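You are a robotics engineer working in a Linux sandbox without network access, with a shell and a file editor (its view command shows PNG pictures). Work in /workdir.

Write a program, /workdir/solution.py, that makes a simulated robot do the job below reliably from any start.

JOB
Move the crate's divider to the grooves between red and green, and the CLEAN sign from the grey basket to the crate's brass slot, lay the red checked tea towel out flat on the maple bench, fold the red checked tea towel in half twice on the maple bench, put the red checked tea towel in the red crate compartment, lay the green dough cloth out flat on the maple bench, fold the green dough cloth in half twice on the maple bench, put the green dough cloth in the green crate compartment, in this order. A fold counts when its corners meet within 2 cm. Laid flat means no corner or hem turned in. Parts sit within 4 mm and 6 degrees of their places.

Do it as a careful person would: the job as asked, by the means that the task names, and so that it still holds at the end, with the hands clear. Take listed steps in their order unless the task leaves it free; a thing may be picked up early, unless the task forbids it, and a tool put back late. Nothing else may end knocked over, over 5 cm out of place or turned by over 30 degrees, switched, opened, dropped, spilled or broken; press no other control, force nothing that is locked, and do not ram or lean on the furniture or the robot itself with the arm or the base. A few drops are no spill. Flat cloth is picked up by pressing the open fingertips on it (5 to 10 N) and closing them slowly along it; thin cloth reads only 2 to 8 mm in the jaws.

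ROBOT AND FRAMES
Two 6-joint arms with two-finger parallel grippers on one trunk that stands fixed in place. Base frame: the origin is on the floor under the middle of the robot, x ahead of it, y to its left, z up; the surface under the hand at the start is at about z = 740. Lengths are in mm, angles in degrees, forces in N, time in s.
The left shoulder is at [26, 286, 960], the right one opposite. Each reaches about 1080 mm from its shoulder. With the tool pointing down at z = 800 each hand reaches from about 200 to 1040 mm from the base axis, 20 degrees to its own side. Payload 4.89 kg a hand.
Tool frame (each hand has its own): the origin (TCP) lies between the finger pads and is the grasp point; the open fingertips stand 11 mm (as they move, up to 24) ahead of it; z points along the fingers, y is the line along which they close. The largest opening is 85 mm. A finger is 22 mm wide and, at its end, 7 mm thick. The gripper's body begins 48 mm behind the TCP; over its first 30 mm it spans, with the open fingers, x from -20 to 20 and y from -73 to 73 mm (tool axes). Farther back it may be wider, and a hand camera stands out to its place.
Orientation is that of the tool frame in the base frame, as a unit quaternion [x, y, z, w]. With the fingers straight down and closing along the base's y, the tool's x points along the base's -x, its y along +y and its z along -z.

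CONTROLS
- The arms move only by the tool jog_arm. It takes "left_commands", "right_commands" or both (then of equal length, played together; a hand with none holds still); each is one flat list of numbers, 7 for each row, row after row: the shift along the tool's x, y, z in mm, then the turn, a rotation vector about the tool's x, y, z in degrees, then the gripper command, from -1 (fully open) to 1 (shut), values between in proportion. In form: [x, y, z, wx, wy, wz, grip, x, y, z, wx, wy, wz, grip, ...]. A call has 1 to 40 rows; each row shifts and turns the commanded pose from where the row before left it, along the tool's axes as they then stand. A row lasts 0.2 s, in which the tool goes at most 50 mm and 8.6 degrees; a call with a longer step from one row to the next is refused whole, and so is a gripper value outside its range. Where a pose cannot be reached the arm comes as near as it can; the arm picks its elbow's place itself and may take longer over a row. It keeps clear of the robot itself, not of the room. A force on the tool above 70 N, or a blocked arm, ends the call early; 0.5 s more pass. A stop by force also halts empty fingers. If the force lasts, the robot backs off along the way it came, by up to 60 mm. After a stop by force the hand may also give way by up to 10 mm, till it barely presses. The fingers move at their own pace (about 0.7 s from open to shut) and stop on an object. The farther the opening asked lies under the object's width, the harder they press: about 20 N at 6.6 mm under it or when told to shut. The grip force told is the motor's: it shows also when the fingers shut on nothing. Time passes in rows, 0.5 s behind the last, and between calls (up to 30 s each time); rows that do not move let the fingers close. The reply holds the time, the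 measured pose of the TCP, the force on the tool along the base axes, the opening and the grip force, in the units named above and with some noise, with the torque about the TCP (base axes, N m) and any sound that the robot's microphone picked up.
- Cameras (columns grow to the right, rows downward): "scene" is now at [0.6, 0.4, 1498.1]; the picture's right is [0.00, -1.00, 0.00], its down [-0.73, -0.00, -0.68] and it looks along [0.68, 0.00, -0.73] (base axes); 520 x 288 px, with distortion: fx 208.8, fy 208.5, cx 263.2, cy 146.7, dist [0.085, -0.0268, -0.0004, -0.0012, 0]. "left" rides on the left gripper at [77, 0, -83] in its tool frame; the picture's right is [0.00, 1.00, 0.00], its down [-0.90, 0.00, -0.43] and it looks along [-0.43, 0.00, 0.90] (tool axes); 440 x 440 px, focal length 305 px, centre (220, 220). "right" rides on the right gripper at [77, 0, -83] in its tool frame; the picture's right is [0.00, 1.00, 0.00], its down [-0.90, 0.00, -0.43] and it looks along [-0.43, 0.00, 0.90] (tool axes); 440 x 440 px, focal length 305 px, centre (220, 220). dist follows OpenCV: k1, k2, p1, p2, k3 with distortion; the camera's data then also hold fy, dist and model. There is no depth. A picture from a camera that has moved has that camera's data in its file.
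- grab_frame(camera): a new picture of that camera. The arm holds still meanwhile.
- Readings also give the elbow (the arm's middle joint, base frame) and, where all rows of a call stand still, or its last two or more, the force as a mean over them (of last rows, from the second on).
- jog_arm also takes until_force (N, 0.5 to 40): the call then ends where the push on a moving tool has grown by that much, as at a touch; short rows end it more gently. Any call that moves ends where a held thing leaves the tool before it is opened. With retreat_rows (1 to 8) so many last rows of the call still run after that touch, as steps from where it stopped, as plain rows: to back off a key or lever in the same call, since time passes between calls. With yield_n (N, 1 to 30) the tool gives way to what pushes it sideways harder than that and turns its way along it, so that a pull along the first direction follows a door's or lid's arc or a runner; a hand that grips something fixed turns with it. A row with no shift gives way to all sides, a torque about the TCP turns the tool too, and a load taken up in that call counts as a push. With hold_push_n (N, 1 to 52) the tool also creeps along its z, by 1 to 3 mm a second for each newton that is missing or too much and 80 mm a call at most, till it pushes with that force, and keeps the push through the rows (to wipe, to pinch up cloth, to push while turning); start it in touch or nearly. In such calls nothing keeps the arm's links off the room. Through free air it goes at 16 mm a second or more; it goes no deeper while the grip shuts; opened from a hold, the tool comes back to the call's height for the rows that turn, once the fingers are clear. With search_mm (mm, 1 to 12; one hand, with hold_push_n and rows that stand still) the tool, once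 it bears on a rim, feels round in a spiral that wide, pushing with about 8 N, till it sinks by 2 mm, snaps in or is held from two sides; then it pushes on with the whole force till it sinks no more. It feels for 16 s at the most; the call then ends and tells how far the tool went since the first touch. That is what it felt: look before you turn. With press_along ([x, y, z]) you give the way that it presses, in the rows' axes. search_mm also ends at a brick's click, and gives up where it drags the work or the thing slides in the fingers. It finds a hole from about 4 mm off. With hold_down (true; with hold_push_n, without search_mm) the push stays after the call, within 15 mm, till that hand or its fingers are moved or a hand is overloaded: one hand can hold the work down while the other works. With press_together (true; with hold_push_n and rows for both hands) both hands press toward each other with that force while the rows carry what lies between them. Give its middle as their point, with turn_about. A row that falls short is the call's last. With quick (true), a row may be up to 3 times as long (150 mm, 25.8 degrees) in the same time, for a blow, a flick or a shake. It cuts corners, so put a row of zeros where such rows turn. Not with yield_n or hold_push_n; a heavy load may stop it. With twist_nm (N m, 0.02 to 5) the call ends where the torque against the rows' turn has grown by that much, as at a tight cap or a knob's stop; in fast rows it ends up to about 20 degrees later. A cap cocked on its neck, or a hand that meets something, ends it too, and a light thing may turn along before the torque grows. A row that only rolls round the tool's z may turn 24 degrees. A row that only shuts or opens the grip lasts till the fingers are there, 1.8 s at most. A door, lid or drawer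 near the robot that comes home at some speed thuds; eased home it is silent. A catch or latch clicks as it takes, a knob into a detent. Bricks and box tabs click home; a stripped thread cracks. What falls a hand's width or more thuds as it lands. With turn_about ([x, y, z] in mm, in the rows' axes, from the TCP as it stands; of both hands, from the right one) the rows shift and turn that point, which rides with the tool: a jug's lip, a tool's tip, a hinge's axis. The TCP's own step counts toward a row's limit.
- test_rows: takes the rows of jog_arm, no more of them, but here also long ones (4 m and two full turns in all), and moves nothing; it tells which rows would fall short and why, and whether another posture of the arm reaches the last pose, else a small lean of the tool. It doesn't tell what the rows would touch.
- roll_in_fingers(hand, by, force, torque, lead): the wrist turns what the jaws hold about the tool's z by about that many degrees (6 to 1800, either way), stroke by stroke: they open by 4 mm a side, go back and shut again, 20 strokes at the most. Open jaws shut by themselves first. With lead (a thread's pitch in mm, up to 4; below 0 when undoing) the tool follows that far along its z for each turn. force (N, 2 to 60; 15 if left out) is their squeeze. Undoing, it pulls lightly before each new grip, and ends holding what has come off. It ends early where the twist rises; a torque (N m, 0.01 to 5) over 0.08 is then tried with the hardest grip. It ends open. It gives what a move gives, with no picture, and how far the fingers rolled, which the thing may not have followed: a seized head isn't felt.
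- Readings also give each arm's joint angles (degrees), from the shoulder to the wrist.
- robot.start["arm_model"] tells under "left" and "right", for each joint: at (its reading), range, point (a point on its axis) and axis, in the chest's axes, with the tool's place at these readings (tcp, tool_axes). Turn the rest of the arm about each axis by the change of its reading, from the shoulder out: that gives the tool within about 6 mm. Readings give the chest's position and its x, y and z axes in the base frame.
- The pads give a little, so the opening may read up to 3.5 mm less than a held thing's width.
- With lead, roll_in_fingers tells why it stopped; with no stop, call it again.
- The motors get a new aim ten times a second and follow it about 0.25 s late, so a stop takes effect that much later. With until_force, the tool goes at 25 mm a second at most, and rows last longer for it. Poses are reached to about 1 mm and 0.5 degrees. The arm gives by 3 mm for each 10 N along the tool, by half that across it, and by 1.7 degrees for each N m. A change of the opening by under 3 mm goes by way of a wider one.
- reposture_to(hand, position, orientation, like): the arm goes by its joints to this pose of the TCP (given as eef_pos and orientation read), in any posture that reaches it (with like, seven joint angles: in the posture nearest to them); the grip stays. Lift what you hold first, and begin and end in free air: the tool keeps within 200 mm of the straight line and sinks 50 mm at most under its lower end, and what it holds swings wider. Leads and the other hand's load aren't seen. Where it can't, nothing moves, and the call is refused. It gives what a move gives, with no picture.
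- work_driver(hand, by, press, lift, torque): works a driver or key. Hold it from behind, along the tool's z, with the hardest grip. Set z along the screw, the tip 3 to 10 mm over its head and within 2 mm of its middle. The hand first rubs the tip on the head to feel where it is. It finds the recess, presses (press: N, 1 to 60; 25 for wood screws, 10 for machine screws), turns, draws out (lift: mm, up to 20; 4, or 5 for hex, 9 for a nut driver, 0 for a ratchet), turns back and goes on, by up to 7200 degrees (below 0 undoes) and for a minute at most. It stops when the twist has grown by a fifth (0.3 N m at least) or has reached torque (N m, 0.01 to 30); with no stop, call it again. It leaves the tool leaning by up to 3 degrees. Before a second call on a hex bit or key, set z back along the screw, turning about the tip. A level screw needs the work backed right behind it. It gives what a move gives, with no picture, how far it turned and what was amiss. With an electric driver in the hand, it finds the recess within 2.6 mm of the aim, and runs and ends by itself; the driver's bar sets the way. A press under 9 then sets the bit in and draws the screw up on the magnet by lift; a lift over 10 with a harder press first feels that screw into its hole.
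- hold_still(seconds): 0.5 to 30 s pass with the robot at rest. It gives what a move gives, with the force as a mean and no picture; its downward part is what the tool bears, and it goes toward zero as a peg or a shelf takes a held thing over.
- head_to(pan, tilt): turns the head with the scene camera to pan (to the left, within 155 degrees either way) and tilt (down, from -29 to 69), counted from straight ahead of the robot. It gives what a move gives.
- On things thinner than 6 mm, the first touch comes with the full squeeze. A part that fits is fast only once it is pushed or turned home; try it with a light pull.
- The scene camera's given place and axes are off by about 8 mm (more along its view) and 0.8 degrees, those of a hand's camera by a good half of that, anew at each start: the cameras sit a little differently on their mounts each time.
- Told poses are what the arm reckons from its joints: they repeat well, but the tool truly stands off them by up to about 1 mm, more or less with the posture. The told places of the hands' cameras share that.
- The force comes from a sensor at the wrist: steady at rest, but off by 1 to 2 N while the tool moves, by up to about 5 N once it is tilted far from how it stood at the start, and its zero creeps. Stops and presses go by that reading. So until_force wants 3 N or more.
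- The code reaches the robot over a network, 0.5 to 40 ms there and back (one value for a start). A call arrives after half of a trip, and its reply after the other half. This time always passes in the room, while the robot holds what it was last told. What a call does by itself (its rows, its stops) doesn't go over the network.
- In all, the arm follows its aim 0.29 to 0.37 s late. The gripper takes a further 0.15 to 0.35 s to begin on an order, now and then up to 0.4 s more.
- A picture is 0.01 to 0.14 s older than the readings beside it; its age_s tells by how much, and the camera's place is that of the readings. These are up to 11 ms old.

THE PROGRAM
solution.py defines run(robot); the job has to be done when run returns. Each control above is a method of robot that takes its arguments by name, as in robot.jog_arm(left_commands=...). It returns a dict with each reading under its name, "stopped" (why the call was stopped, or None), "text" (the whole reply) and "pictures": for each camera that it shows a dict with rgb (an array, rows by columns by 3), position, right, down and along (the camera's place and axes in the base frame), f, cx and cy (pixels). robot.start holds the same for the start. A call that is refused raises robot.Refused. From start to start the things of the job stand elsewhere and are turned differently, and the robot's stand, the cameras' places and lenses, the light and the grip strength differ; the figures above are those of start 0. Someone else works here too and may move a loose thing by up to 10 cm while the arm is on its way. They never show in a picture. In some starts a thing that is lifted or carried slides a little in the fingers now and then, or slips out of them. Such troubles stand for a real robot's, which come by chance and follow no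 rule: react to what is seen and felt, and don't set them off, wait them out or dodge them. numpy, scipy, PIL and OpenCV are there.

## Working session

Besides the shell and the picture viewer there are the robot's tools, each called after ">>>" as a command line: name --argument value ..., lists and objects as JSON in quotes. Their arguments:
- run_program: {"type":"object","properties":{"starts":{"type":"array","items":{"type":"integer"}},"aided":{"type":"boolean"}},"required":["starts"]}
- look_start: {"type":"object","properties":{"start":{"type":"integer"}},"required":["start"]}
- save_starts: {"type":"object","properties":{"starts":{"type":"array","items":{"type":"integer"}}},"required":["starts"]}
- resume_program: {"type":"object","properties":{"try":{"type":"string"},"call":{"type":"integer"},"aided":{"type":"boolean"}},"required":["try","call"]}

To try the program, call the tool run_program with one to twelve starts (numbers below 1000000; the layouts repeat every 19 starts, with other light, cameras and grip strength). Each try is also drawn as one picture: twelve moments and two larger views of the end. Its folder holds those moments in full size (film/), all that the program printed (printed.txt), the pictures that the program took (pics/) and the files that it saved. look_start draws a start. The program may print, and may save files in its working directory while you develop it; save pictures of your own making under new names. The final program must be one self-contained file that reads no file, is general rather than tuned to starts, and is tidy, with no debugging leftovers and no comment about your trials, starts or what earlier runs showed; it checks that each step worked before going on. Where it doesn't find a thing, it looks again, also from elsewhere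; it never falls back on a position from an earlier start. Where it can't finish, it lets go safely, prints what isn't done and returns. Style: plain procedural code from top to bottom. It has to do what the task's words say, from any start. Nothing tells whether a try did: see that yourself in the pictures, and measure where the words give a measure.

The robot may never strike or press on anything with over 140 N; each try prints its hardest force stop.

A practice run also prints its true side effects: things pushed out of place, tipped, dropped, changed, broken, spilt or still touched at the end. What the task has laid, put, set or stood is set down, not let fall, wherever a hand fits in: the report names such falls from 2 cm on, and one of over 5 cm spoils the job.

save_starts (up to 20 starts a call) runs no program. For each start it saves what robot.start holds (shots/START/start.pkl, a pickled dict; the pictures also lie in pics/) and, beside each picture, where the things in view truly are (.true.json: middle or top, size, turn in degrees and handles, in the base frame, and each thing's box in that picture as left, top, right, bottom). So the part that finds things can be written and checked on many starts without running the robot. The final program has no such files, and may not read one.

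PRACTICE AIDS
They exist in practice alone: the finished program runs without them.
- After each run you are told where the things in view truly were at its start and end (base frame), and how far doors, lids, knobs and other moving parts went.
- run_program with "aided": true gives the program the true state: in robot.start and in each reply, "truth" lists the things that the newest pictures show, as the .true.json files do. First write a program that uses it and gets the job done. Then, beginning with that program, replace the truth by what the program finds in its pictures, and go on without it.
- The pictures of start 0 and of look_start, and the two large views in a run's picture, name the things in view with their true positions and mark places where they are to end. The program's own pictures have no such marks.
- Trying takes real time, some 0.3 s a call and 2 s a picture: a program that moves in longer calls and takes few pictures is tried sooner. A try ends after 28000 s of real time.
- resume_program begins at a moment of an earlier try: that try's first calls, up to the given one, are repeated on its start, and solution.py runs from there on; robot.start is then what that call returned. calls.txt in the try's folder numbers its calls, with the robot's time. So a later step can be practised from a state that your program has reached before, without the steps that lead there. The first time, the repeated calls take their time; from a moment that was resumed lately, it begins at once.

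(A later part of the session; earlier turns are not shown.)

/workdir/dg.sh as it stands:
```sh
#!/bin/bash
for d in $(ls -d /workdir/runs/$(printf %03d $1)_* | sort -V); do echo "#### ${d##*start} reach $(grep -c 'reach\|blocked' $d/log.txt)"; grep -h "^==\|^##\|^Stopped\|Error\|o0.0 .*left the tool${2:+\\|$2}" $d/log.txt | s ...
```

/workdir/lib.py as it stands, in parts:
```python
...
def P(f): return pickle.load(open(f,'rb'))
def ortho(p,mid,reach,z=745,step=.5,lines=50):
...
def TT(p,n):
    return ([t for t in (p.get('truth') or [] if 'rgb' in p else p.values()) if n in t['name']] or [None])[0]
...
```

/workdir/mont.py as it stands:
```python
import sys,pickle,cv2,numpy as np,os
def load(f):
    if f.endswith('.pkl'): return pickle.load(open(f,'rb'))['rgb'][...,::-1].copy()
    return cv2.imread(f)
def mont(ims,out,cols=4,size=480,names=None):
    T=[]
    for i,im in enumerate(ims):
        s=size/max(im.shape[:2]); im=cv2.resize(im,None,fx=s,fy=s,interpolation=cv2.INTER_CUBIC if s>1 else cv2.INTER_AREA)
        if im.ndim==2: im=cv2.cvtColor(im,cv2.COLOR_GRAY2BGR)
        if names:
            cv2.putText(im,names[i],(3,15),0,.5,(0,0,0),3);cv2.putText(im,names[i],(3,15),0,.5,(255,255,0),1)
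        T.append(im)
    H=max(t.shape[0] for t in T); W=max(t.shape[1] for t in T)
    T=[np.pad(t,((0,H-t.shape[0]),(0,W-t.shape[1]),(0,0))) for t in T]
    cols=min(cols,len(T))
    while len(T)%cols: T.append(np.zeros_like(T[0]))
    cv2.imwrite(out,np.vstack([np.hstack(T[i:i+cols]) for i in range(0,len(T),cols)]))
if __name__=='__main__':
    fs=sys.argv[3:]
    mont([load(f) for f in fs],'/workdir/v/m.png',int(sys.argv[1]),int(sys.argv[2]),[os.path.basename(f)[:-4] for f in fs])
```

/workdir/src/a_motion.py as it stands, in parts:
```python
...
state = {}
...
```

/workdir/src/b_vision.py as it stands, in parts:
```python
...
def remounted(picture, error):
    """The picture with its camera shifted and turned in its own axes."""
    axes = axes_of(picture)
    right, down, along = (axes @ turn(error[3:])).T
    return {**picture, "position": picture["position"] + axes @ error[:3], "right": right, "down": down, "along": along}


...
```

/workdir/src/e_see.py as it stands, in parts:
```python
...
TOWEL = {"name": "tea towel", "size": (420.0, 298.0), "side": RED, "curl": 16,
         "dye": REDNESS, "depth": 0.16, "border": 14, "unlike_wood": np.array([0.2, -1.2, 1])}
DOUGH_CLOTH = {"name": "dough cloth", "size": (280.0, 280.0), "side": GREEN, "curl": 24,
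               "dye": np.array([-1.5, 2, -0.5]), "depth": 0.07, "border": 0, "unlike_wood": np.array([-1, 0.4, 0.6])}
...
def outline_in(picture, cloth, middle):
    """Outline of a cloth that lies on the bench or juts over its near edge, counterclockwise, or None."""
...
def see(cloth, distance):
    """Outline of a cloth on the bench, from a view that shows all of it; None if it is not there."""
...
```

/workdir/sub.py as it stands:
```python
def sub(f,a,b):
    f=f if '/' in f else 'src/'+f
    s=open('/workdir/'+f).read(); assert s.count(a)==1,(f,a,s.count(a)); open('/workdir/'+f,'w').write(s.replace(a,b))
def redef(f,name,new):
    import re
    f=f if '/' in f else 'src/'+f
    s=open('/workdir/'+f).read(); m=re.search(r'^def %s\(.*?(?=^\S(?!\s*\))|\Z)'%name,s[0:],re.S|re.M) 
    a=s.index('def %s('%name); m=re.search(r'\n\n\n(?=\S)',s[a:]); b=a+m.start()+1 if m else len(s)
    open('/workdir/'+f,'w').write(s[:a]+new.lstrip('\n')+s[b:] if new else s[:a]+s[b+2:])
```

>>> run_program --starts '[85,86,87,88,89,90,92,93,94,100,101,102]' --aided true

```text
start 85: the program ran to its end; ended at 800 s after 267 calls; force stops 0; side effects: none; picture: runs/054_start85/film.png
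truly, at the start (base frame, mm): linen crate middle [706.0, -254.0, 765.0], turned 87.0 degrees; crate divider middle [538.0, -246.0, 779.0], turned 87.0 degrees; clean sign middle [490.0, 505.0, 781.0], turned -95.0 degrees; red checked tea towel middle [770.0, 482.0, 759.0], its own corners [[877.0, 582.0, 746.0], [682.0, 600.0, 768.0], [691.0, 380.0, 747.0], [848.0, 369.0, 749.0]], 32% lying open; maple bench top [860.0, 190.0, 740.0], turned 90.0 degrees; red crate compartment top [607.0, -249.0, 746.0], turned 87.0 degrees; green dough cloth middle [598.0, 497.0, 758.0], its own corners [[682.0, 573.0, 766.0], [512.0, 599.0, 753.0], [498.0, 405.0, 745.0], [684.0, 394.0, 745.0]], 46% lying open; green crate compartment top [805.0, -258.0, 746.0], turned 87.0 degrees; grey wash basket middle [682.0, 489.0, 767.0], turned -95.0 degrees
truly, at the end (base frame, mm): linen crate middle [693.0, -353.0, 765.0], turned 90.0 degrees; crate divider middle [700.0, -353.0, 779.0], turned 90.0 degrees; clean sign middle [888.0, -354.0, 781.0], turned 90.0 degrees; red checked tea towel middle [609.0, -351.0, 751.0], its own corners [[672.0, -459.0, 747.0], [666.0, -454.0, 757.0], [669.0, -459.0, 749.0], [671.0, -457.0, 749.0]], 26% lying open; maple bench top [860.0, 190.0, 740.0], turned 90.0 degrees; red crate compartment top [595.0, -353.0, 746.0], turned 90.0 degrees; green dough cloth middle [651.0, 26.0, 744.0], its own corners [[771.0, 28.0, 746.0], [757.0, -9.0, 741.0], [560.0, -115.0, 741.0], [516.0, 48.0, 741.0]], 67% lying open; green crate compartment top [793.0, -354.0, 746.0], turned 90.0 degrees

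start 86: the program ran to its end; ended at 566 s after 240 calls; force stops 0; side effects: none; picture: runs/054_start86/film.png
truly, at the start (base frame, mm): linen crate middle [685.0, -289.0, 765.0], turned 82.0 degrees; crate divider middle [519.0, -266.0, 779.0], turned 82.0 degrees; clean sign middle [431.0, 454.0, 781.0], turned -96.0 degrees; red checked tea towel middle [710.0, 423.0, 759.0], its own corners [[820.0, 520.0, 746.0], [626.0, 544.0, 768.0], [628.0, 323.0, 747.0], [785.0, 307.0, 749.0]], 32% lying open; maple bench top [810.0, 140.0, 740.0], turned 90.0 degrees; red crate compartment top [587.0, -275.0, 746.0], turned 82.0 degrees; green dough cloth middle [539.0, 443.0, 758.0], its own corners [[623.0, 516.0, 769.0], [456.0, 548.0, 753.0], [437.0, 355.0, 745.0], [622.0, 337.0, 745.0]], 47% lying open; green crate compartment top [783.0, -303.0, 746.0], turned 82.0 degrees; grey wash basket middle [623.0, 433.0, 767.0], turned -96.0 degrees
truly, at the end (base frame, mm): linen crate middle [685.0, -289.0, 765.0], turned 82.0 degrees; crate divider middle [692.0, -289.0, 779.0], turned 82.0 degrees; clean sign middle [878.0, -316.0, 781.0], turned 82.0 degrees; red checked tea towel middle [604.0, -274.0, 751.0], its own corners [[648.0, -390.0, 747.0], [639.0, -383.0, 756.0], [645.0, -389.0, 751.0], [648.0, -390.0, 750.0]], 27% lying open; maple bench top [810.0, 140.0, 740.0], turned 90.0 degrees; red crate compartment top [588.0, -275.0, 746.0], turned 82.0 degrees; green dough cloth middle [784.0, -298.0, 752.0], its own corners [[833.0, -378.0, 754.0], [821.0, -371.0, 747.0], [823.0, -380.0, 749.0], [840.0, -382.0, 747.0]], 28% lying open; green crate compartment top [784.0, -303.0, 746.0], turned 82.0 degrees; grey wash basket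 middle [622.0, 433.0, 767.0], turned -96.0 degrees

start 87: the program ran to its end; ended at 653 s after 254 calls; force stops 0; side effects: none; picture: runs/054_start87/film.png
truly, at the start (base frame, mm): linen crate middle [943.0, -299.0, 765.0], turned -144.0 degrees; crate divider middle [1042.0, -434.0, 779.0], turned -144.0 degrees; clean sign middle [434.0, 453.0, 781.0], turned -100.0 degrees; red checked tea towel middle [710.0, 403.0, 759.0], its own corners [[827.0, 493.0, 746.0], [634.0, 530.0, 768.0], [622.0, 309.0, 747.0], [777.0, 283.0, 749.0]], 33% lying open; maple bench top [810.0, 90.0, 740.0], turned 90.0 degrees; red crate compartment top [1001.0, -379.0, 746.0], turned -144.0 degrees; green dough cloth middle [541.0, 435.0, 758.0], its own corners [[632.0, 502.0, 766.0], [465.0, 545.0, 753.0], [433.0, 353.0, 745.0], [616.0, 324.0, 745.0]], 46% lying open; green crate compartment top [884.0, -219.0, 746.0], turned -144.0 degrees; grey wash basket middle [623.0, 419.0, 767.0], turned -100.0 degrees
truly, at the end (base frame, mm): linen crate middle [944.0, -302.0, 765.0], turned -144.0 degrees; crate divider middle [939.0, -298.0, 779.0], turned -144.0 degrees; clean sign middle [829.0, -144.0, 781.0], turned -144.0 degrees; red checked tea towel middle [1005.0, -383.0, 751.0], its own corners [[963.0, -499.0, 747.0], [953.0, -492.0, 759.0], [954.0, -495.0, 751.0], [968.0, -478.0, 748.0]], 27% lying open; maple bench top [810.0, 90.0, 740.0], turned 90.0 degrees; red crate compartment top [1002.0, -382.0, 746.0], turned -144.0 degrees; green dough cloth middle [900.0, -225.0, 752.0], its own corners [[889.0, -304.0, 767.0], [871.0, -302.0, 747.0], [870.0, -320.0, 748.0], [867.0, -314.0, 756.0]], 30% lying open; green crate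 compartment top [885.0, -222.0, 746.0], turned -144.0 degrees; grey wash basket middle [624.0, 419.0, 767.0], turned -100.0 degrees
truly, parts that move: second window handle turns from 0 (shut) to 90 (open) degrees: 0 at the start, 0 to 0 on the way, 0 at the end

start 88: the program ran to its end; ended at 545 s after 232 calls; force stops 0; side effects: none; picture: runs/054_start88/film.png
truly, at the start (base frame, mm): linen crate middle [649.0, -293.0, 765.0], turned 174.0 degrees; crate divider middle [631.0, -459.0, 779.0], turned 174.0 degrees; clean sign middle [339.0, 385.0, 781.0], turned -89.0 degrees; red checked tea towel middle [620.0, 389.0, 759.0], its own corners [[717.0, 498.0, 746.0], [522.0, 498.0, 768.0], [551.0, 280.0, 747.0], [709.0, 283.0, 749.0]], 32% lying open; maple bench top [710.0, 90.0, 740.0], turned 90.0 degrees; red crate compartment top [639.0, -391.0, 746.0], turned 174.0 degrees; green dough cloth middle [448.0, 388.0, 758.0], its own corners [[524.0, 471.0, 767.0], [353.0, 481.0, 753.0], [357.0, 287.0, 745.0], [543.0, 293.0, 745.0]], 46% lying open; green crate compartment top [659.0, -194.0, 746.0], turned 174.0 degrees; grey wash basket middle [532.0, 388.0, 767.0], turned -89.0 degrees
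truly, at the end (base frame, mm): linen crate middle [647.0, -294.0, 765.0], turned 172.0 degrees; crate divider middle [647.0, -287.0, 779.0], turned 172.0 degrees; clean sign middle [675.0, -101.0, 781.0], turned 172.0 degrees; red checked tea towel middle [634.0, -372.0, 751.0], its own corners [[747.0, -323.0, 747.0], [741.0, -329.0, 757.0], [745.0, -321.0, 749.0], [748.0, -324.0, 748.0]], 27% lying open; maple bench top [710.0, 90.0, 740.0], turned 90.0 degrees; red crate compartment top [633.0, -391.0, 746.0], turned 172.0 degrees; green dough cloth middle [657.0, -193.0, 752.0], its own corners [[739.0, -154.0, 755.0], [727.0, -140.0, 747.0], [735.0, -139.0, 748.0], [737.0, -149.0, 751.0]], 28% lying open; green crate compartment top [661.0, -195.0, 746.0], turned 172.0 degrees; grey wash basket middle [532.0, 388.0, 767.0], turned -90.0 degrees

start 89: the program ran to its end; ended at 513 s after 220 calls; force stops 0; side effects: none; picture: runs/054_start89/film.png
truly, at the start (base frame, mm): linen crate middle [796.0, -393.0, 765.0], turned -151.0 degrees; crate divider middle [877.0, -540.0, 779.0], turned -151.0 degrees; clean sign middle [440.0, 290.0, 781.0], turned -79.0 degrees; red checked tea towel middle [716.0, 342.0, 759.0], its own corners [[793.0, 467.0, 746.0], [601.0, 433.0, 768.0], [667.0, 223.0, 747.0], [822.0, 254.0, 749.0]], 32% lying open; maple bench top [810.0, -10.0, 740.0], turned 90.0 degrees; red crate compartment top [844.0, -480.0, 746.0], turned -151.0 degrees; green dough cloth middle [547.0, 312.0, 758.0], its own corners [[607.0, 407.0, 767.0], [437.0, 387.0, 753.0], [475.0, 197.0, 745.0], [657.0, 234.0, 745.0]], 46% lying open; green crate compartment top [748.0, -306.0, 746.0], turned -151.0 degrees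; grey wash basket middle [629.0, 326.0, 767.0], turned -79.0 degrees
truly, at the end (base frame, mm): linen crate middle [797.0, -396.0, 765.0], turned -150.0 degrees; crate divider middle [793.0, -391.0, 779.0], turned -150.0 degrees; clean sign middle [700.0, -227.0, 781.0], turned -150.0 degrees; red checked tea towel middle [853.0, -486.0, 751.0], its own corners [[787.0, -592.0, 747.0], [790.0, -583.0, 753.0], [787.0, -591.0, 751.0], [786.0, -592.0, 749.0]], 27% lying open; maple bench top [810.0, -10.0, 740.0], turned 90.0 degrees; red crate compartment top [846.0, -481.0, 746.0], turned -150.0 degrees; green dough cloth middle [753.0, -315.0, 752.0], its own corners [[727.0, -402.0, 753.0], [725.0, -393.0, 747.0], [716.0, -401.0, 747.0], [724.0, -408.0, 748.0]], 29% lying open; green crate compartment top [748.0, -310.0, 746.0], turned -150.0 degrees; grey wash basket middle [631.0, 326.0, 767.0], turned -80.0 degrees

start 90: the program ran to its end; ended at 501 s after 215 calls; force stops 0; side effects: none; picture: runs/054_start90/film.png
truly, at the start (base frame, mm): linen crate middle [710.0, -444.0, 765.0], turned 124.0 degrees; crate divider middle [572.0, -538.0, 779.0], turned 124.0 degrees; clean sign middle [434.0, 292.0, 781.0], turned -84.0 degrees; red checked tea towel middle [714.0, 320.0, 759.0], its own corners [[801.0, 438.0, 746.0], [606.0, 421.0, 768.0], [654.0, 205.0, 747.0], [811.0, 223.0, 749.0]], 33% lying open; maple bench top [810.0, -10.0, 740.0], turned 90.0 degrees; red crate compartment top [629.0, -499.0, 746.0], turned 124.0 degrees; green dough cloth middle [542.0, 304.0, 758.0], its own corners [[610.0, 394.0, 767.0], [439.0, 389.0, 753.0], [460.0, 196.0, 745.0], [645.0, 218.0, 745.0]], 46% lying open;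 green crate compartment top [792.0, -388.0, 746.0], turned 124.0 degrees; grey wash basket middle [626.0, 311.0, 767.0], turned -84.0 degrees
truly, at the end (base frame, mm): linen crate middle [708.0, -443.0, 765.0], turned 123.0 degrees; crate divider middle [713.0, -438.0, 779.0], turned 123.0 degrees; clean sign middle [871.0, -336.0, 781.0], turned 123.0 degrees; red checked tea towel middle [636.0, -488.0, 751.0], its own corners [[745.0, -539.0, 747.0], [740.0, -536.0, 761.0], [748.0, -542.0, 754.0], [746.0, -541.0, 750.0]], 27% lying open; maple bench top [810.0, -10.0, 740.0], turned 90.0 degrees; red crate compartment top [626.0, -497.0, 746.0], turned 123.0 degrees; green dough cloth middle [783.0, -366.0, 757.0], its own corners [[757.0, -266.0, 760.0], [857.0, -413.0, 747.0], [878.0, -413.0, 747.0], [880.0, -413.0, 748.0]], 27% lying open; grey wash basket middle [625.0, 310.0, 767.0], turned -84.0 degrees

start 92: the program ran to its end; ended at 642 s after 247 calls; force stops 0; side effects: none; picture: runs/054_start92/film.png
truly, at the start (base frame, mm): linen crate middle [502.0, -292.0, 765.0], turned -90.0 degrees; crate divider middle [670.0, -292.0, 779.0], turned -90.0 degrees; clean sign middle [331.0, 221.0, 781.0], turned -84.0 degrees; red checked tea towel middle [610.0, 250.0, 759.0], its own corners [[698.0, 368.0, 746.0], [503.0, 350.0, 768.0], [551.0, 135.0, 747.0], [708.0, 152.0, 749.0]], 32% lying open; maple bench top [710.0, -10.0, 740.0], turned 90.0 degrees; red crate compartment top [601.0, -292.0, 746.0], turned -90.0 degrees; green dough cloth middle [439.0, 233.0, 758.0], its own corners [[508.0, 323.0, 767.0], [336.0, 318.0, 753.0], [358.0, 125.0, 745.0], [542.0, 147.0, 745.0]], 47% lying open; green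 crate compartment top [403.0, -292.0, 746.0], turned -90.0 degrees; grey wash basket middle [523.0, 241.0, 767.0], turned -84.0 degrees
truly, at the end (base frame, mm): linen crate middle [501.0, -291.0, 765.0], turned -90.0 degrees; crate divider middle [494.0, -292.0, 779.0], turned -90.0 degrees; clean sign middle [306.0, -290.0, 781.0], turned -90.0 degrees; red checked tea towel middle [605.0, -289.0, 752.0], its own corners [[667.0, -393.0, 747.0], [655.0, -394.0, 754.0], [664.0, -399.0, 751.0], [662.0, -397.0, 749.0]], 27% lying open; maple bench top [710.0, -10.0, 740.0], turned 90.0 degrees; red crate compartment top [599.0, -292.0, 746.0], turned -90.0 degrees; green dough cloth middle [414.0, -290.0, 752.0], its own corners [[472.0, -357.0, 755.0], [472.0, -352.0, 747.0], [477.0, -363.0, 749.0], [479.0, -362.0, 752.0]], 27% lying open; green crate compartment top [401.0, -291.0, 746.0], turned -90.0 degrees; grey wash basket middle [524.0, 240.0, 767.0], turned -85.0 degrees

start 93: the program ran to its end; ended at 600 s after 203 calls; force stops 0; side effects: none; picture: runs/054_start93/film.png
truly, at the start (base frame, mm): linen crate middle [724.0, -281.0, 765.0], turned 57.0 degrees; crate divider middle [583.0, -190.0, 779.0], turned 57.0 degrees; clean sign middle [426.0, 359.0, 781.0], turned -93.0 degrees; red checked tea towel middle [707.0, 343.0, 759.0], its own corners [[812.0, 446.0, 746.0], [617.0, 459.0, 768.0], [630.0, 239.0, 747.0], [788.0, 232.0, 749.0]], 32% lying open; maple bench top [810.0, 90.0, 740.0], turned 90.0 degrees; red crate compartment top [641.0, -227.0, 746.0], turned 57.0 degrees; green dough cloth middle [535.0, 354.0, 758.0], its own corners [[617.0, 432.0, 766.0], [447.0, 454.0, 753.0], [438.0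, 260.0, 745.0], [623.0, 253.0, 745.0]], 46% lying open; green crate compartment top [808.0, -335.0, 746.0], turned 57.0 degrees; grey wash basket middle [619.0, 348.0, 767.0], turned -93.0 degrees
truly, at the end (base frame, mm): linen crate middle [644.0, -435.0, 765.0], turned 90.0 degrees; crate divider middle [651.0, -434.0, 779.0], turned 90.0 degrees; clean sign middle [839.0, -436.0, 781.0], turned 90.0 degrees; red checked tea towel middle [577.0, -45.0, 743.0], its own corners [[721.0, 152.0, 741.0], [429.0, 145.0, 741.0], [436.0, -234.0, 741.0], [728.0, -226.0, 743.0]], 91% lying open; maple bench top [810.0, 90.0, 740.0], turned 90.0 degrees; red crate compartment top [546.0, -435.0, 746.0], turned 90.0 degrees; green dough cloth middle [537.0, 341.0, 758.0], its own corners [[633.0, 426.0, 745.0], [442.0, 437.0, 753.0], [442.0, 242.0, 745.0], [641.0, 247.0, 745.0]], 49% lying open; green crate compartment top [744.0, -435.0, 746.0], turned 90.0 degrees; grey wash basket middle [619.0, 340.0, 767.0], turned -90.0 degrees

start 94: the program ran to its end; ended at 562 s after 229 calls; force stops 0; side effects: none; picture: runs/054_start94/film.png
truly, at the start (base frame, mm): linen crate middle [765.0, -360.0, 765.0], turned -51.0 degrees; crate divider middle [896.0, -255.0, 779.0], turned -51.0 degrees; clean sign middle [489.0, 286.0, 781.0], turned -88.0 degrees; red checked tea towel middle [770.0, 296.0, 759.0], its own corners [[865.0, 408.0, 746.0], [669.0, 403.0, 768.0], [703.0, 185.0, 747.0], [861.0, 192.0, 749.0]], 32% lying open; maple bench top [860.0, 40.0, 740.0], turned 90.0 degrees; red crate compartment top [842.0, -298.0, 746.0], turned -51.0 degrees; green dough cloth middle [598.0, 291.0, 758.0], its own corners [[672.0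, 376.0, 766.0], [500.0, 382.0, 753.0], [509.0, 189.0, 745.0], [694.0, 198.0, 745.0]], 46% lying open; green crate compartment top [687.0, -422.0, 746.0], turned -51.0 degrees; grey wash basket middle [681.0, 293.0, 767.0], turned -88.0 degrees
truly, at the end (base frame, mm): linen crate middle [763.0, -362.0, 765.0], turned -52.0 degrees; crate divider middle [758.0, -367.0, 779.0], turned -52.0 degrees; clean sign middle [609.0, -482.0, 781.0], turned -52.0 degrees; red checked tea towel middle [843.0, -301.0, 752.0], its own corners [[953.0, -348.0, 747.0], [939.0, -348.0, 772.0], [959.0, -345.0, 751.0], [953.0, -350.0, 750.0]], 27% lying open; maple bench top [860.0, 40.0, 740.0], turned 90.0 degrees; red crate compartment top [841.0, -302.0, 746.0], turned -52.0 degrees; green dough cloth middle [691.0, -415.0, 752.0], its own corners [[784.0, -438.0, 753.0], [778.0, -431.0, 747.0], [783.0, -433.0, 749.0], [782.0, -431.0, 750.0]], 28% lying open; green crate compartment top [684.0, -423.0, 746.0], turned -52.0 degrees

start 100: the program ran to its end; ended at 1017 s after 334 calls; force stops 0; side effects: none; picture: runs/054_start100/film.png
truly, at the start (base frame, mm): linen crate middle [684.0, -294.0, 765.0], turned 127.0 degrees; crate divider middle [550.0, -394.0, 779.0], turned 127.0 degrees; clean sign middle [390.0, 407.0, 781.0], turned -92.0 degrees; red checked tea towel middle [671.0, 397.0, 759.0], its own corners [[774.0, 502.0, 746.0], [578.0, 511.0, 768.0], [597.0, 291.0, 747.0], [754.0, 287.0, 749.0]], 32% lying open; maple bench top [760.0, 140.0, 740.0], turned 90.0 degrees; red crate compartment top [605.0, -353.0, 746.0], turned 127.0 degrees; green dough cloth middle [499.0, 404.0, 758.0], its own corners [[579.0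, 484.0, 768.0], [408.0, 502.0, 753.0], [403.0, 308.0, 745.0], [589.0, 305.0, 745.0]], 46% lying open; green crate compartment top [764.0, -234.0, 746.0], turned 127.0 degrees; grey wash basket middle [583.0, 400.0, 767.0], turned -92.0 degrees
truly, at the end (base frame, mm): linen crate middle [619.0, -397.0, 765.0], turned 96.0 degrees; crate divider middle [626.0, -395.0, 779.0], turned 96.0 degrees; clean sign middle [813.0, -375.0, 781.0], turned 96.0 degrees; red checked tea towel middle [531.0, -404.0, 751.0], its own corners [[612.0, -491.0, 747.0], [601.0, -500.0, 759.0], [608.0, -506.0, 747.0], [598.0, -480.0, 748.0]], 27% lying open; maple bench top [760.0, 140.0, 740.0], turned 90.0 degrees; red crate compartment top [522.0, -408.0, 746.0], turned 96.0 degrees; green dough cloth middle [583.0, -8.0, 754.0], its own corners [[516.0, -82.0, 741.0], [728.0, -14.0, 741.0], [511.0, 87.0, 741.0], [483.0, -25.0, 741.0]], 47% lying open; green crate compartment top [718.0, -386.0, 746.0], turned 96.0 degrees; grey wash basket middle [569.0, 379.0, 767.0], turned -90.0 degrees

start 101: the program ran to its end; ended at 1220 s after 372 calls; force stops 0; side effects: none; picture: runs/054_start101/film.png
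truly, at the start (base frame, mm): linen crate middle [594.0, -353.0, 765.0], turned 48.0 degrees; crate divider middle [470.0, -240.0, 779.0], turned 48.0 degrees; clean sign middle [336.0, 366.0, 781.0], turned -89.0 degrees; red checked tea towel middle [617.0, 372.0, 759.0], its own corners [[713.0, 483.0, 746.0], [518.0, 481.0, 768.0], [549.0, 262.0, 747.0], [707.0, 267.0, 749.0]], 32% lying open; maple bench top [710.0, 90.0, 740.0], turned 90.0 degrees; red crate compartment top [521.0, -287.0, 746.0], turned 48.0 degrees; green dough cloth middle [445.0, 369.0, 758.0], its own corners [[519.0, 453.0, 768.0], [349.0, 462.0, 753.0], [355.0, 268.0, 745.0], [540.0, 275.0, 745.0]], 46% lying open; green crate compartment top [668.0, -420.0, 746.0], turned 48.0 degrees; grey wash basket middle [529.0, 370.0, 767.0], turned -89.0 degrees
truly, at the end (base frame, mm): linen crate middle [545.0, -443.0, 765.0], turned 82.0 degrees; crate divider middle [552.0, -442.0, 779.0], turned 82.0 degrees; clean sign middle [739.0, -469.0, 781.0], turned 82.0 degrees; red checked tea towel middle [464.0, -428.0, 753.0], its own corners [[502.0, -544.0, 747.0], [499.0, -539.0, 757.0], [510.0, -544.0, 752.0], [501.0, -542.0, 751.0]], 26% lying open; maple bench top [710.0, 90.0, 740.0], turned 90.0 degrees; red crate compartment top [448.0, -430.0, 746.0], turned 82.0 degrees; green dough cloth middle [582.0, -21.0, 745.0], its own corners [[472.0, -20.0, 755.0], [486.0, 58.0, 741.0], [678.0, 110.0, 742.0], [699.0, -54.0, 743.0]], 67% lying open; green crate compartment top [644.0, -456.0, 746.0], turned 82.0 degrees; grey wash basket middle [556.0, 380.0, 767.0], turned -90.0 degrees

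start 102: the program ran to its end; ended at 563 s after 233 calls; force stops 0; side effects: none; picture: runs/054_start102/film.png
truly, at the start (base frame, mm): linen crate middle [923.0, -213.0, 765.0], turned 121.0 degrees; crate divider middle [780.0, -300.0, 779.0], turned 121.0 degrees; clean sign middle [485.0, 515.0, 781.0], turned -100.0 degrees; red checked tea towel middle [762.0, 464.0, 759.0], its own corners [[879.0, 553.0, 746.0], [687.0, 591.0, 768.0], [672.0, 371.0, 747.0], [828.0, 343.0, 749.0]], 33% lying open; maple bench top [860.0, 140.0, 740.0], turned 90.0 degrees; red crate compartment top [839.0, -264.0, 746.0], turned 121.0 degrees; green dough cloth middle [593.0, 497.0, 758.0], its own corners [[684.0, 564.0, 766.0], [517.0, 607.0, 753.0], [484.0, 416.0, 745.0], [667.0, 385.0, 745.0]], 46% lying open; green crate compartment top [1008.0, -162.0, 746.0], turned 121.0 degrees; grey wash basket middle [675.0, 480.0, 767.0], turned -100.0 degrees
truly, at the end (base frame, mm): linen crate middle [921.0, -214.0, 765.0], turned 120.0 degrees; crate divider middle [926.0, -210.0, 779.0], turned 120.0 degrees; clean sign middle [1089.0, -117.0, 781.0], turned 120.0 degrees; red checked tea towel middle [848.0, -253.0, 751.0], its own corners [[949.0, -320.0, 747.0], [945.0, -314.0, 754.0], [954.0, -321.0, 749.0], [950.0, -325.0, 749.0]], 27% lying open; maple bench top [860.0, 140.0, 740.0], turned 90.0 degrees; red crate compartment top [835.0, -264.0, 746.0], turned 120.0 degrees; green dough cloth middle [1009.0, -162.0, 751.0], its own corners [[1098.0, -197.0, 755.0], [1094.0, -189.0, 747.0], [1097.0, -193.0, 749.0], [1097.0, -189.0, 750.0]], 28% lying open; green crate compartment top [1007.0, -165.0, 746.0], turned 120.0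 degrees
truly, parts that move: second window handle turns from 0 (shut) to 90 (open) degrees: 0 at the start, 0 to 0 on the way, 0 at the end
```

```bash
cd /workdir; ./dg.sh 54
```

```text
#### 85 reach 0
flat tea #116 78/29 92/26 90/26x 92/20x 99/14
F1 tea #119 False far(-6,377,-4) near(-10,376,-13)
flat tea #134 91/24x 93/21x 100/10
F1 tea #144 298 207 300 210 far(1,-5,-5) near(-4,5,-8)
F2 tea #161 147 211 144 214 far(-1,-4,-1) near(-4,4,6) tb(-2,-1,4) S 9
ST tea #178 far(1,-2,-2) near(-3,5,8) tb(-4,2,5) S 13 top 782.0
Stopped, since the dough cloth does not lie flat. Not done: folding and stowing the dough cloth, sliding the crate and t
#### 86 reach 0
flat tea #116 82/23x 100/10
F1 tea #124 298 208 301 210 far(-1,0,-4) near(-7,4,-8)
F2 tea #140 140 212 141 219 far(-1,-1,-3) near(-5,5,3) tb(-5,1,4) S 11
ST tea #157 far(0,0,-3) near(-7,5,6) tb(-6,2,6) S 15 top 774.0
flat dou #178 78/34 100/19
F1 dou #186 282 139 286 136 far(-5,13,-1) near(-11,4,-8)
F2 dou #201 133 141 132 149 far(-7,10,-1) near(-3,6,15) tb(11,-1,7) S 20
ST dou #219 far(-4,9,-2) near(-8,3,6) tb(16,-2,2) S 23 top 781.0
#### 87 reach 0
flat tea #126 77/34 78/31x 80/26 80/25x 78/29x 78/23x 78/25x 98/11
F1 tea #136 301 208 298 207 far(18,-18,-2) near(-9,2,-7)
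F2 tea #153 144 213 148 216 far(15,-19,-1) near(0,1,9) tb(0,-14,4) S 25
ST tea #171 far(12,-16,-1) near(-2,2,6) tb(-3,-11,10) S 22 top 775.0
flat dou #193 85/18 100/13
F1 dou #201 273 138 288 141 far(-8,14,-1) near(-17,13,-7)
F2 dou #216 136 146 136 161 far(-11,14,-1) near(0,23,14) tb(-2,4,16) S 33
ST dou #233 far(-13,12,-1) near(5,23,11) tb(3,6,14) S 31 top 773.0
#### 88 reach 0
flat tea #94 97/15 100/8
F1 tea #104 298 207 300 207 far(-1,0,-3) near(-5,1,-14)
F2 tea #121 142 210 149 222 far(-1,0,-2) near(-7,3,4) tb(-3,2,4) S 10
ST tea #143 far(1,1,-1) near(-9,2,8) tb(-3,4,6) S 14 top 773.0
flat dou #164 90/26 100/25
F1 dou #172 283 139 285 133 far(-5,10,-1) near(-20,-4,-23)
F2 dou #188 136 147 139 142 far(-3,10,-1) near(0,-1,3) tb(-8,-10,5) S 18
ST dou #211 far(-2,8,-1) near(-5,-2,4) tb(-10,-8,6) S 19 top 771.0
#### 89 reach 0
flat tea #92 79/20 100/8
F1 tea #102 301 207 303 210 far(-2,0,-3) near(-5,5,0)
F2 tea #119 149 210 147 222 far(-3,0,-2) near(-5,5,2) tb(-2,2,4) S 9
ST tea #137 far(0,1,-2) near(-6,6,2) tb(-3,4,4) S 11 top 775.0
flat dou #158 86/20 100/13
F1 dou #166 280 139 280 130 far(-4,13,0) near(-7,4,-6)
F2 dou #182 136 137 137 151 far(-4,12,0) near(1,5,5) tb(10,-2,2) S 16
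ST dou #199 far(-3,11,0) near(-4,5,6) tb(10,0,3) S 15 top 775.0
#### 90 reach 0
flat tea #93 88/20 100/14
F1 tea #101 295 208 300 209 far(0,1,-3) near(-3,5,0)
F2 tea #116 148 210 148 217 far(-1,1,-3) near(-1,9,6) tb(0,1,8) S 14
ST tea #133 far(0,2,-3) near(-3,9,8) tb(-2,2,8) S 15 top 773.0
flat dou #154 84/26 100/22
F1 dou #162 275 139 281 149 far(-18,8,0) near(-25,28,-5)
F2 dou #177 135 147 136 159 far(-20,8,0) near(19,35,0) tb(20,10,1) S 46
ST dou #194 far(-17,11,0) near(-23,191,12) tb(-1,89,8) S 193 top 808.0
#### 92 reach 0
flat tea #117 73/41x 87/35 94/22 99/8
F1 tea #125 303 208 301 208 far(5,0,-5) near(0,2,-1)
F2 tea #140 143 213 147 217 far(3,1,-3) near(-8,4,1) tb(-4,-2,4) S 11
ST tea #163 far(5,3,-2) near(-9,4,3) tb(-5,-2,4) S 14 top 779.0
flat dou #185 85/17 100/12
F1 dou #193 282 139 285 135 far(-4,12,-1) near(-8,4,-10)
F2 dou #209 137 138 133 149 far(-6,11,-1) near(-2,5,2) tb(1,-6,4) S 15
ST dou #226 far(-4,11,-2) near(-7,6,3) tb(0,-2,6) S 13 top 777.0
#### 93 reach 0
  #53 jog 23r 6s r [811.8, -199.5, 881.9] o0.0 row 23 (right hand): LEFT
flat tea #152 73/38xxxxx 100/8
F1 tea #155 False far(-6,380,-2) near(-6,379,0)
flat tea #181 91/24x 93/15x 96/13x 97/18x 99/10
F1 tea #184 False far(-7,377,-1) near(-7,381,-1)
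flat tea #199 92/23x 93/19x 99/10
F1 tea #202 False far(-7,378,-2) near(-7,379,0)
Stopped, since the tea towel does not come out folded. Not done: folding and stowing the tea towel, folding and stowing 
#### 94 reach 0
flat tea #93 84/21x 100/9
F1 tea #103 294 210 300 210 far(-2,0,-3) near(-13,3,-3)
F2 tea #121 146 213 156 221 far(-1,1,-4) near(-14,12,19) tb(-2,4,16) S 31
ST tea #144 far(2,1,-3) near(-17,10,21) tb(-2,4,13) S 29 top 773.0
flat dou #165 83/19 100/7
F1 dou #173 283 142 285 135 far(-5,8,-1) near(-10,0,-1)
F2 dou #190 138 142 135 145 far(-5,7,-2) near(1,-3,2) tb(3,-4,3) S 12
ST dou #208 far(-2,4,-2) near(-2,-6,3) tb(1,-3,4) S 10 top 777.0
#### 100 reach 0
flat tea #140 81/26 80/25x 77/33x 79/33x 74/20 99/13 100/6
F1 tea #143 False far(11,364,0) near(-2,383,1)
flat tea #158 91/25x 95/15x 100/9
F1 tea #168 297 205 298 208 far(17,-8,-2) near(-5,5,-2)
F2 tea #186 143 207 158 217 far(14,-14,-1) near(-5,6,9) tb(2,-21,4) S 33
ST tea #203 far(14,-11,-1) near(-7,6,12) tb(0,-18,6) S 28 top 770.0
Stopped, since the dough cloth does not lie flat. Not done: folding and stowing the dough cloth, sliding the crate and t
#### 101 reach 0
flat tea #121 80/22x 100/8
F1 tea #124 False far(-10,381,-4) near(-4,378,0)
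flat tea #169 91/23x 94/20x 94/17x 96/18x 98/15 97/14x 95/17x 100/11
F1 tea #172 False far(-2,380,-3) near(5,381,0)
flat tea #224 90/23x 94/15x 94/17x 96/19x 96/16x 98/18x 92/20x 96/19x 93/17x 99/10
F1 tea #234 295 207 300 212 far(0,-2,-6) near(-3,7,-1)
F2 tea #251 138 212 152 219 far(-1,-2,-3) near(-9,5,5) tb(4,2,5) S 11
ST tea #268 far(1,-2,-4) near(-11,5,5) tb(3,2,6) S 13 top 781.0
Stopped, since the dough cloth does not lie flat. Not done: folding and stowing the dough cloth, sliding the crate and t
#### 102 reach 0
flat tea #107 88/29 92/26 99/8
F1 tea #117 298 207 301 211 far(-2,5,-5) near(-2,9,-3)
F2 tea #133 150 210 147 223 far(-2,5,-2) near(-4,9,4) tb(3,2,3) S 11
ST tea #150 far(2,5,-2) near(-4,11,5) tb(3,5,4) S 14 top 775.0
flat dou #171 85/20 100/12
F1 dou #179 280 139 282 136 far(-4,11,-1) near(-10,-2,-6)
F2 dou #195 139 142 132 145 far(-3,10,-1) near(0,-4,5) tb(0,-6,5) S 15
ST dou #212 far(-1,5,-2) near(-3,-7,5) tb(0,-2,4) S 11 top 775.0
```

```bash
cd /workdir && ls runs/054_start93 | grep -v pkl; sed -n 150,158p runs/054_start93/calls.txt | cut -c1-250; diff old/src_051/f_cloth.py src/f_cloth.py; grep -h "o[0-9]\.[0-9] g" runs/05[014]_*/log.txt | grep -o "o[0-9]\.[0-9] g[0-9.]*" | sort | uniq | awk 'NR%6==0' | head -40 | tr '\n' ';'
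```

```text
calls.txt
film
film.png
log.txt
pics
printed.txt
solution.py
150 389.0 s jog_arm
151 393.0 s jog_arm
152 393.0 s grab_frame
153 396.3 s jog_arm
154 406.7 s jog_arm
155 408.4 s jog_arm
156 411.8 s jog_arm
157 411.9 s grab_frame
158 415.8 s jog_arm
70c70
<     return all(0.8 < opening(hand) < 16 for hand in grips)
---
>     return all(0.8 < opening(hand) < 16 and state["reply"][hand + "_gripper_force"] > 5 for hand in grips)
o0.0 g16.6;o0.0 g19.1;o0.0 g20.8;o0.0 g22.0;o0.0 g25.9;o0.0 g27.5;o0.0 g30.8;o0.0 g33.7;o0.0 g34.8;o1.9 g30.6;o2.0 g26.0;o2.0 g44.8;o2.2 g31.6;o2.3 g23.8;o2.4 g16.9;o2.4 g26.1;o2.4 g29.3;o2.4 g36.9;o2.4 g40.9;o2.4 g43.9;o2.5 g31.7;o2.7 g22.8;o2.8 g25.6;o2.8 g26.4;o3.0 g22.4;o3.1 g42.9;o3.2 g26.0;o3.5 g36.4;o3.9 g3.4;o4.0 g19.8;o4.0 g27.0;o4.0 g39.6;o4.1 g26.5;o4.1 g32.0;o4.7 g20.1;o5.9 g32.1;o6.0 g24.8;o6.0 g32.9;o6.8 g0.8;
```

```bash
cd /workdir && grep -B3 -A4 "o3.9 g3.4\|o6.8 g0.8" runs/05[014]_*/log.txt | cut -c1-260; cat runs/0{26,27,34,36,37,38,45}_*/log.txt | grep -o "o[0-9.]* g[0-9.]*" | awk '{o=substr($1,2)+0;g=substr($2,2)+0; if(o>0.8&&o<16){n[(g>5)]++; if(g<=5) s=s" "o"/"g}} END{print n[0],n[1],substr(s,1,700)}'
```

```text
runs/054_start101/log.txt-  #119 jog 17r 4s t=262 l [731.9, 180.5, 780.5] F[0.2, 0.4, -0.3] o58.9 g0.2 r [730.2, -225.8, 778.4] F[1.1, -1.4, -0.5] o60.1 g0.0 stopped in row 3 (right hand): the held thing left the tool; the comma 
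runs/054_start101/log.txt-== flat tea #121 t=266 80/22x 100/8
runs/054_start101/log.txt-== F1 tea #124 t=281 False far(-10,381,-4) near(-4,378,0)
runs/054_start101/log.txt:  #143 jog 17r 15s t=355 l [520.1, 149.6, 767.3] F[-0.6, 0.3, 3.5] o9.6 g9.6 r [530.0, -229.6, 766.0] F[0.6, -0.6, 0.8] o6.8 g0.8 stopped in row 13 (right hand): the held thing left the tool; the comm 
runs/054_start101/log.txt-  #167 jog 17r 2s t=461 l [731.0, 178.6, 791.5] F[-0.3, 1.5, -0.8] o74.4 g0.0 r [730.8, -228.1, 788.0] F[1.1, -0.9, -2.2] o74.7 g0.2 stopped in row 3 (right hand): the held thing left the tool; the comma 
runs/054_start101/log.txt-== flat tea #169 t=465 91/23x 94/20x 94/17x 96/18x 98/15 97/14x 95/17x 100/11
runs/054_start101/log.txt-== F1 tea #172 t=482 False far(-2,380,-3) near(5,381,0)
runs/054_start101/log.txt-  #222 jog 17r 2s t=677 l [731.2, 180.0, 790.9] F[-0.8, 0.6, -0.3] o74.4 g0.1 r [731.4, -226.5, 787.8] F[1.1, -0.7, -1.9] o64.5 g0.1 stopped in row 3 (right hand): the held thing left the tool; the comma 
--
runs/054_start94/log.txt-  -- move_sign 57 97.7 [ 429.6 -646.4]
runs/054_start94/log.txt-  -- measure_edge 59 101.4 [ 435.1 -646.4]
runs/054_start94/log.txt-> take #63 t=111 (left [692. 178.3 801. ] arr 26 24) -> True
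runs/054_start94/log.txt:  #81 jog 36r 43s t=172 l [731.1, 119.6, 1081.6] F[0.9, 0.2, 0.7] o2.5 g45.2 r [729.6, -256.0, 1082.7] F[-0.4, 0.2, 0.2] o3.9 g3.4 stopped in row 36 (left hand): the force on the tool changed by as muc 
runs/054_start94/log.txt-== flat tea #93 t=220 84/21x 100/9
runs/054_start94/log.txt-== F1 tea #103 t=251 294 210 300 210 far(-2,0,-3) near(-13,3,-3)
runs/054_start94/log.txt-  J 111 [[414.0, -171.0], [708.0, -188.0], [710.0, 21.0], [410.0, 37.0]] far(-1,0,-3) near(-5,4,-20) tb(-291,16,-10) 295
runs/054_start94/log.txt-  CL 114 [2.5, 3.1]
10 122  8.4/0.7 11.2/1 13.3/1.7 14.8/0.3 2.8/2.6 6.8/3.8 14.8/1.7 4.4/3.5 6/0.4 6/0.6
```

```bash
cd /workdir && ./dg.sh 51 | grep "flat\|####" | cut -c1-90 | paste -sd' ' | sed 's/####/\n/g'; diff old/src_051/g_flat.py src/g_flat.py | head -70; diff old/src_051/a_motion.py src/a_motion.py; grep -c "left the tool" runs/05[14]_*/log.txt | sed 's/runs.//;s/.log.txt//' | paste -sd' '
```

```text
 41 reach 0 flat tea #96 85/17 100/7 flat dou #159 83/19 100/14 
 42 reach 0 flat tea #95 79/24 100/8 flat dou #157 90/23 100/15 
 47 reach 0 
 48 reach 0 flat tea #84 81/23 100/17 flat dou #145 90/19 100/14 
 49 reach 0 flat tea #97 79/31 83/26 99/14 flat tea #112 87/28x 100/13 flat dou #175 89/18 100/17 
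 50 reach 0 
 51 reach 0 flat tea #83 89/24 100/12 flat tea #97 92/24x 100/7 flat dou #234 98/20 100/22 100/22 100/22 100/20 100/21 92/18 100/24 100/16 100/18 100/15 
 52 reach 0 flat tea #107 83/23 100/7 flat dou #177 84/19 100/12 
 55 reach 0 flat tea #98 77/24 99/12 100/10 99/8 flat dou #240 87/16 100/27 100/15 100/16 100/13 100/13 100/13 100/13 100/13 100/13 100/13 
 63 reach 52 flat tea #125 73/33 100/10 flat tea #278 53/15 35/57 32/46 31/46x 36/24 38/26 53/45 65/26 56/35 77/25 99/12
5,16d4
< def make_room():
<     """Slide the crate to the right and the basket to the left, so that a cloth can be spread between them."""
<     near, right = state["bench"]
<     x, y = max(near + 230, 560), 380.0
<     while spare("right", at((x + 45, y - 90), BASKET_RIM + TIPS), tool(90)) < 5:
<         y -= 10
<     aside = max(right + 135, min(-440, y - 750))
<     slide("crate", np.array([max(near + 255, 580), aside, 180 * round(state["crate"][2] / 180)]))
<     slide("basket", np.array([x, max(y, aside + 735), 180]))
<     state["work"] = state["cloth"] = np.array([max(near + 200, 590), (state["crate"][1] + state["basket"][1]) / 2 + 6])
< 
< 
123c111
<     for _ in range(12):
---
>     for lays in range(12):
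127c115
<         elif lies_flat(outline, cloth):
---
>         elif lies_flat(outline, cloth, min(lays, 5)):
051_start41:2 051_start42:1 051_start47:1 051_start48:1 051_start49:2 051_start50:2 051_start51:3 051_start52:0 051_start55:8 051_start63:4 054_start100:0 054_start101:5 054_start102:1 054_start85:0 054_start86:1 054_start87:2 054_start88:1 054_start89:2 054_start90:1 054_start92:2 054_start93:3 054_start94:1
```

```bash
cd /workdir && cat sees.py; python3 sees.py 54 85 "[11,12,13,14,15,16,17,18,19,20,21,22]" 6 250
```

```text
# python3 sees.py RUN starts(comma) first last cols size
exec(open('/workdir/lib.py').read())
run=int(sys.argv[1]); S=[int(x) for x in sys.argv[2].split(',')] if sys.argv[2]!='all' else None; idx=eval(sys.argv[3]); cols,size=map(int,sys.argv[4:6]); ims=[]
for d in dirs(run):
    if S and num(d) not in S: continue
    ps=[(f,p) for f in sorted(glob.glob(d+'/p*right.pkl')) for p in [P(f)] if 'see' in p['who']]
    for i in idx:
        if i>=len(ps): ims.append(np.zeros((size,size,3),np.uint8)); continue
        f,p=ps[i]; state.update(p['state']); p=remounted(p,state['mounts']['right']); r=(p['position'][2]-740-170)*.75+25
        cs=[(c,o) for c in (TOWEL,DOUGH_CLOTH) for o in [outline_in(p,c,state['cloth'])] if o is not None]
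        m=(cs[0][1].min(0)+cs[0][1].max(0))/2 if cs else state['cloth']
        im,px=ortho(p,m,r,744,2*r/size,0)
        for c,o in cs: cv2.polylines(im,[np.array([px(q) for q in o])],True,(200,0,200),1)
        cv2.putText(im,'%d %s'%(num(d),f.split('/')[-1][:4]),(3,14),0,.5,(0,0,0),1); ims.append(im)
mont(ims,'/workdir/v/m.png',cols,size)
```

View /workdir/v/m.png

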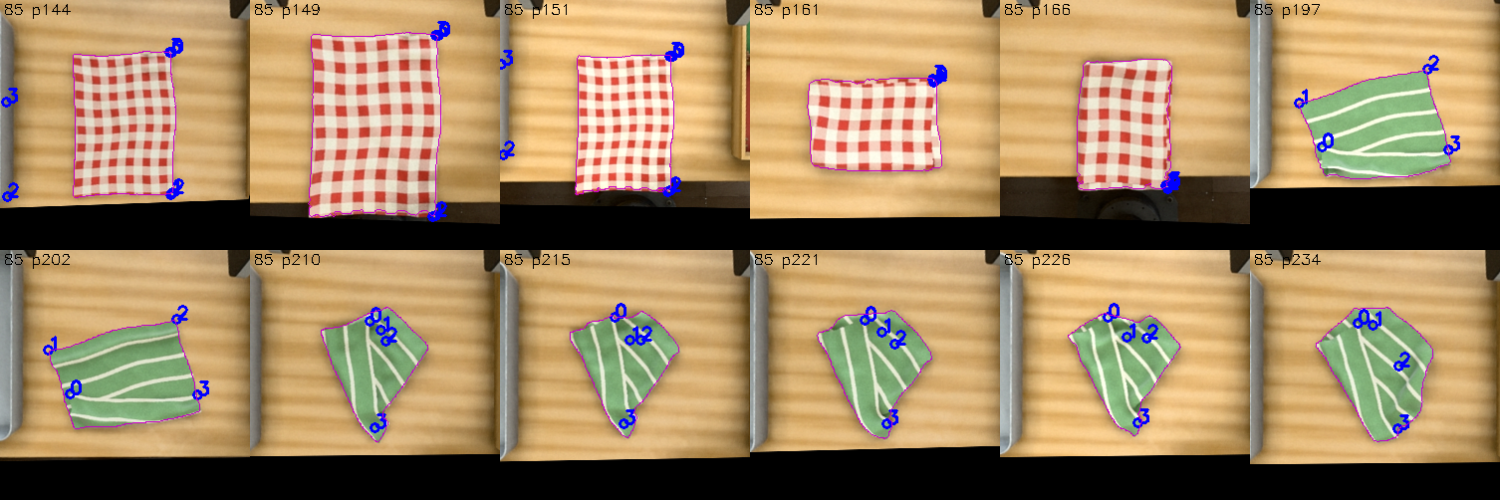

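```bash
cd /workdir && python3 - <<'E'
from sub import *
sub('f_cloth.py',' and state["reply"][hand + "_gripper_force"] > 5','')
E
cat > gs.py <<'E'
# gs.py RUN starts name "[idx]" size : see() pictures of one cloth counted back from its last
exec(open('/workdir/lib.py').read())
run=int(sys.argv[1]); S=[int(x) for x in sys.argv[2].split(',')]; name=sys.argv[3]; idx=eval(sys.argv[4]); size=int(sys.argv[5]); ims=[]
cl=TOWEL if name=='tea' else DOUGH_CLOTH
for s in S:
    d='/workdir/runs/%03d_start%d'%(run,s)
    ps=[(f,p) for f in sorted(glob.glob(d+'/p*right.pkl')) for p in [P(f)] if 'see' in p['who'] and (name=='tea')==(not p['state']['filled'])]
    for i in idx:
        f,p=ps[i]; state.update(p['state']); p=remounted(p,state['mounts']['right']); t=TT(p,name); p['truth']=[t]
        o=outline_in(p,cl,state['cloth']); m=(o.min(0)+o.max(0))/2; r=np.ptp(o,axis=0).max()/2+15
        im,px=ortho(p,m,r,744,2*r/size,0)
        cv2.putText(im,'%d %s'%(s,f.split('/')[-1][:4]),(3,14),0,.5,(0,0,0),1); ims.append(im)
mont(ims,'/workdir/v/m.png',len(idx),size)
E
python3 gs.py 54 86,87,90,94 dough "[0,1,2,-3,-2]" 300
```

```text
(no output)
```

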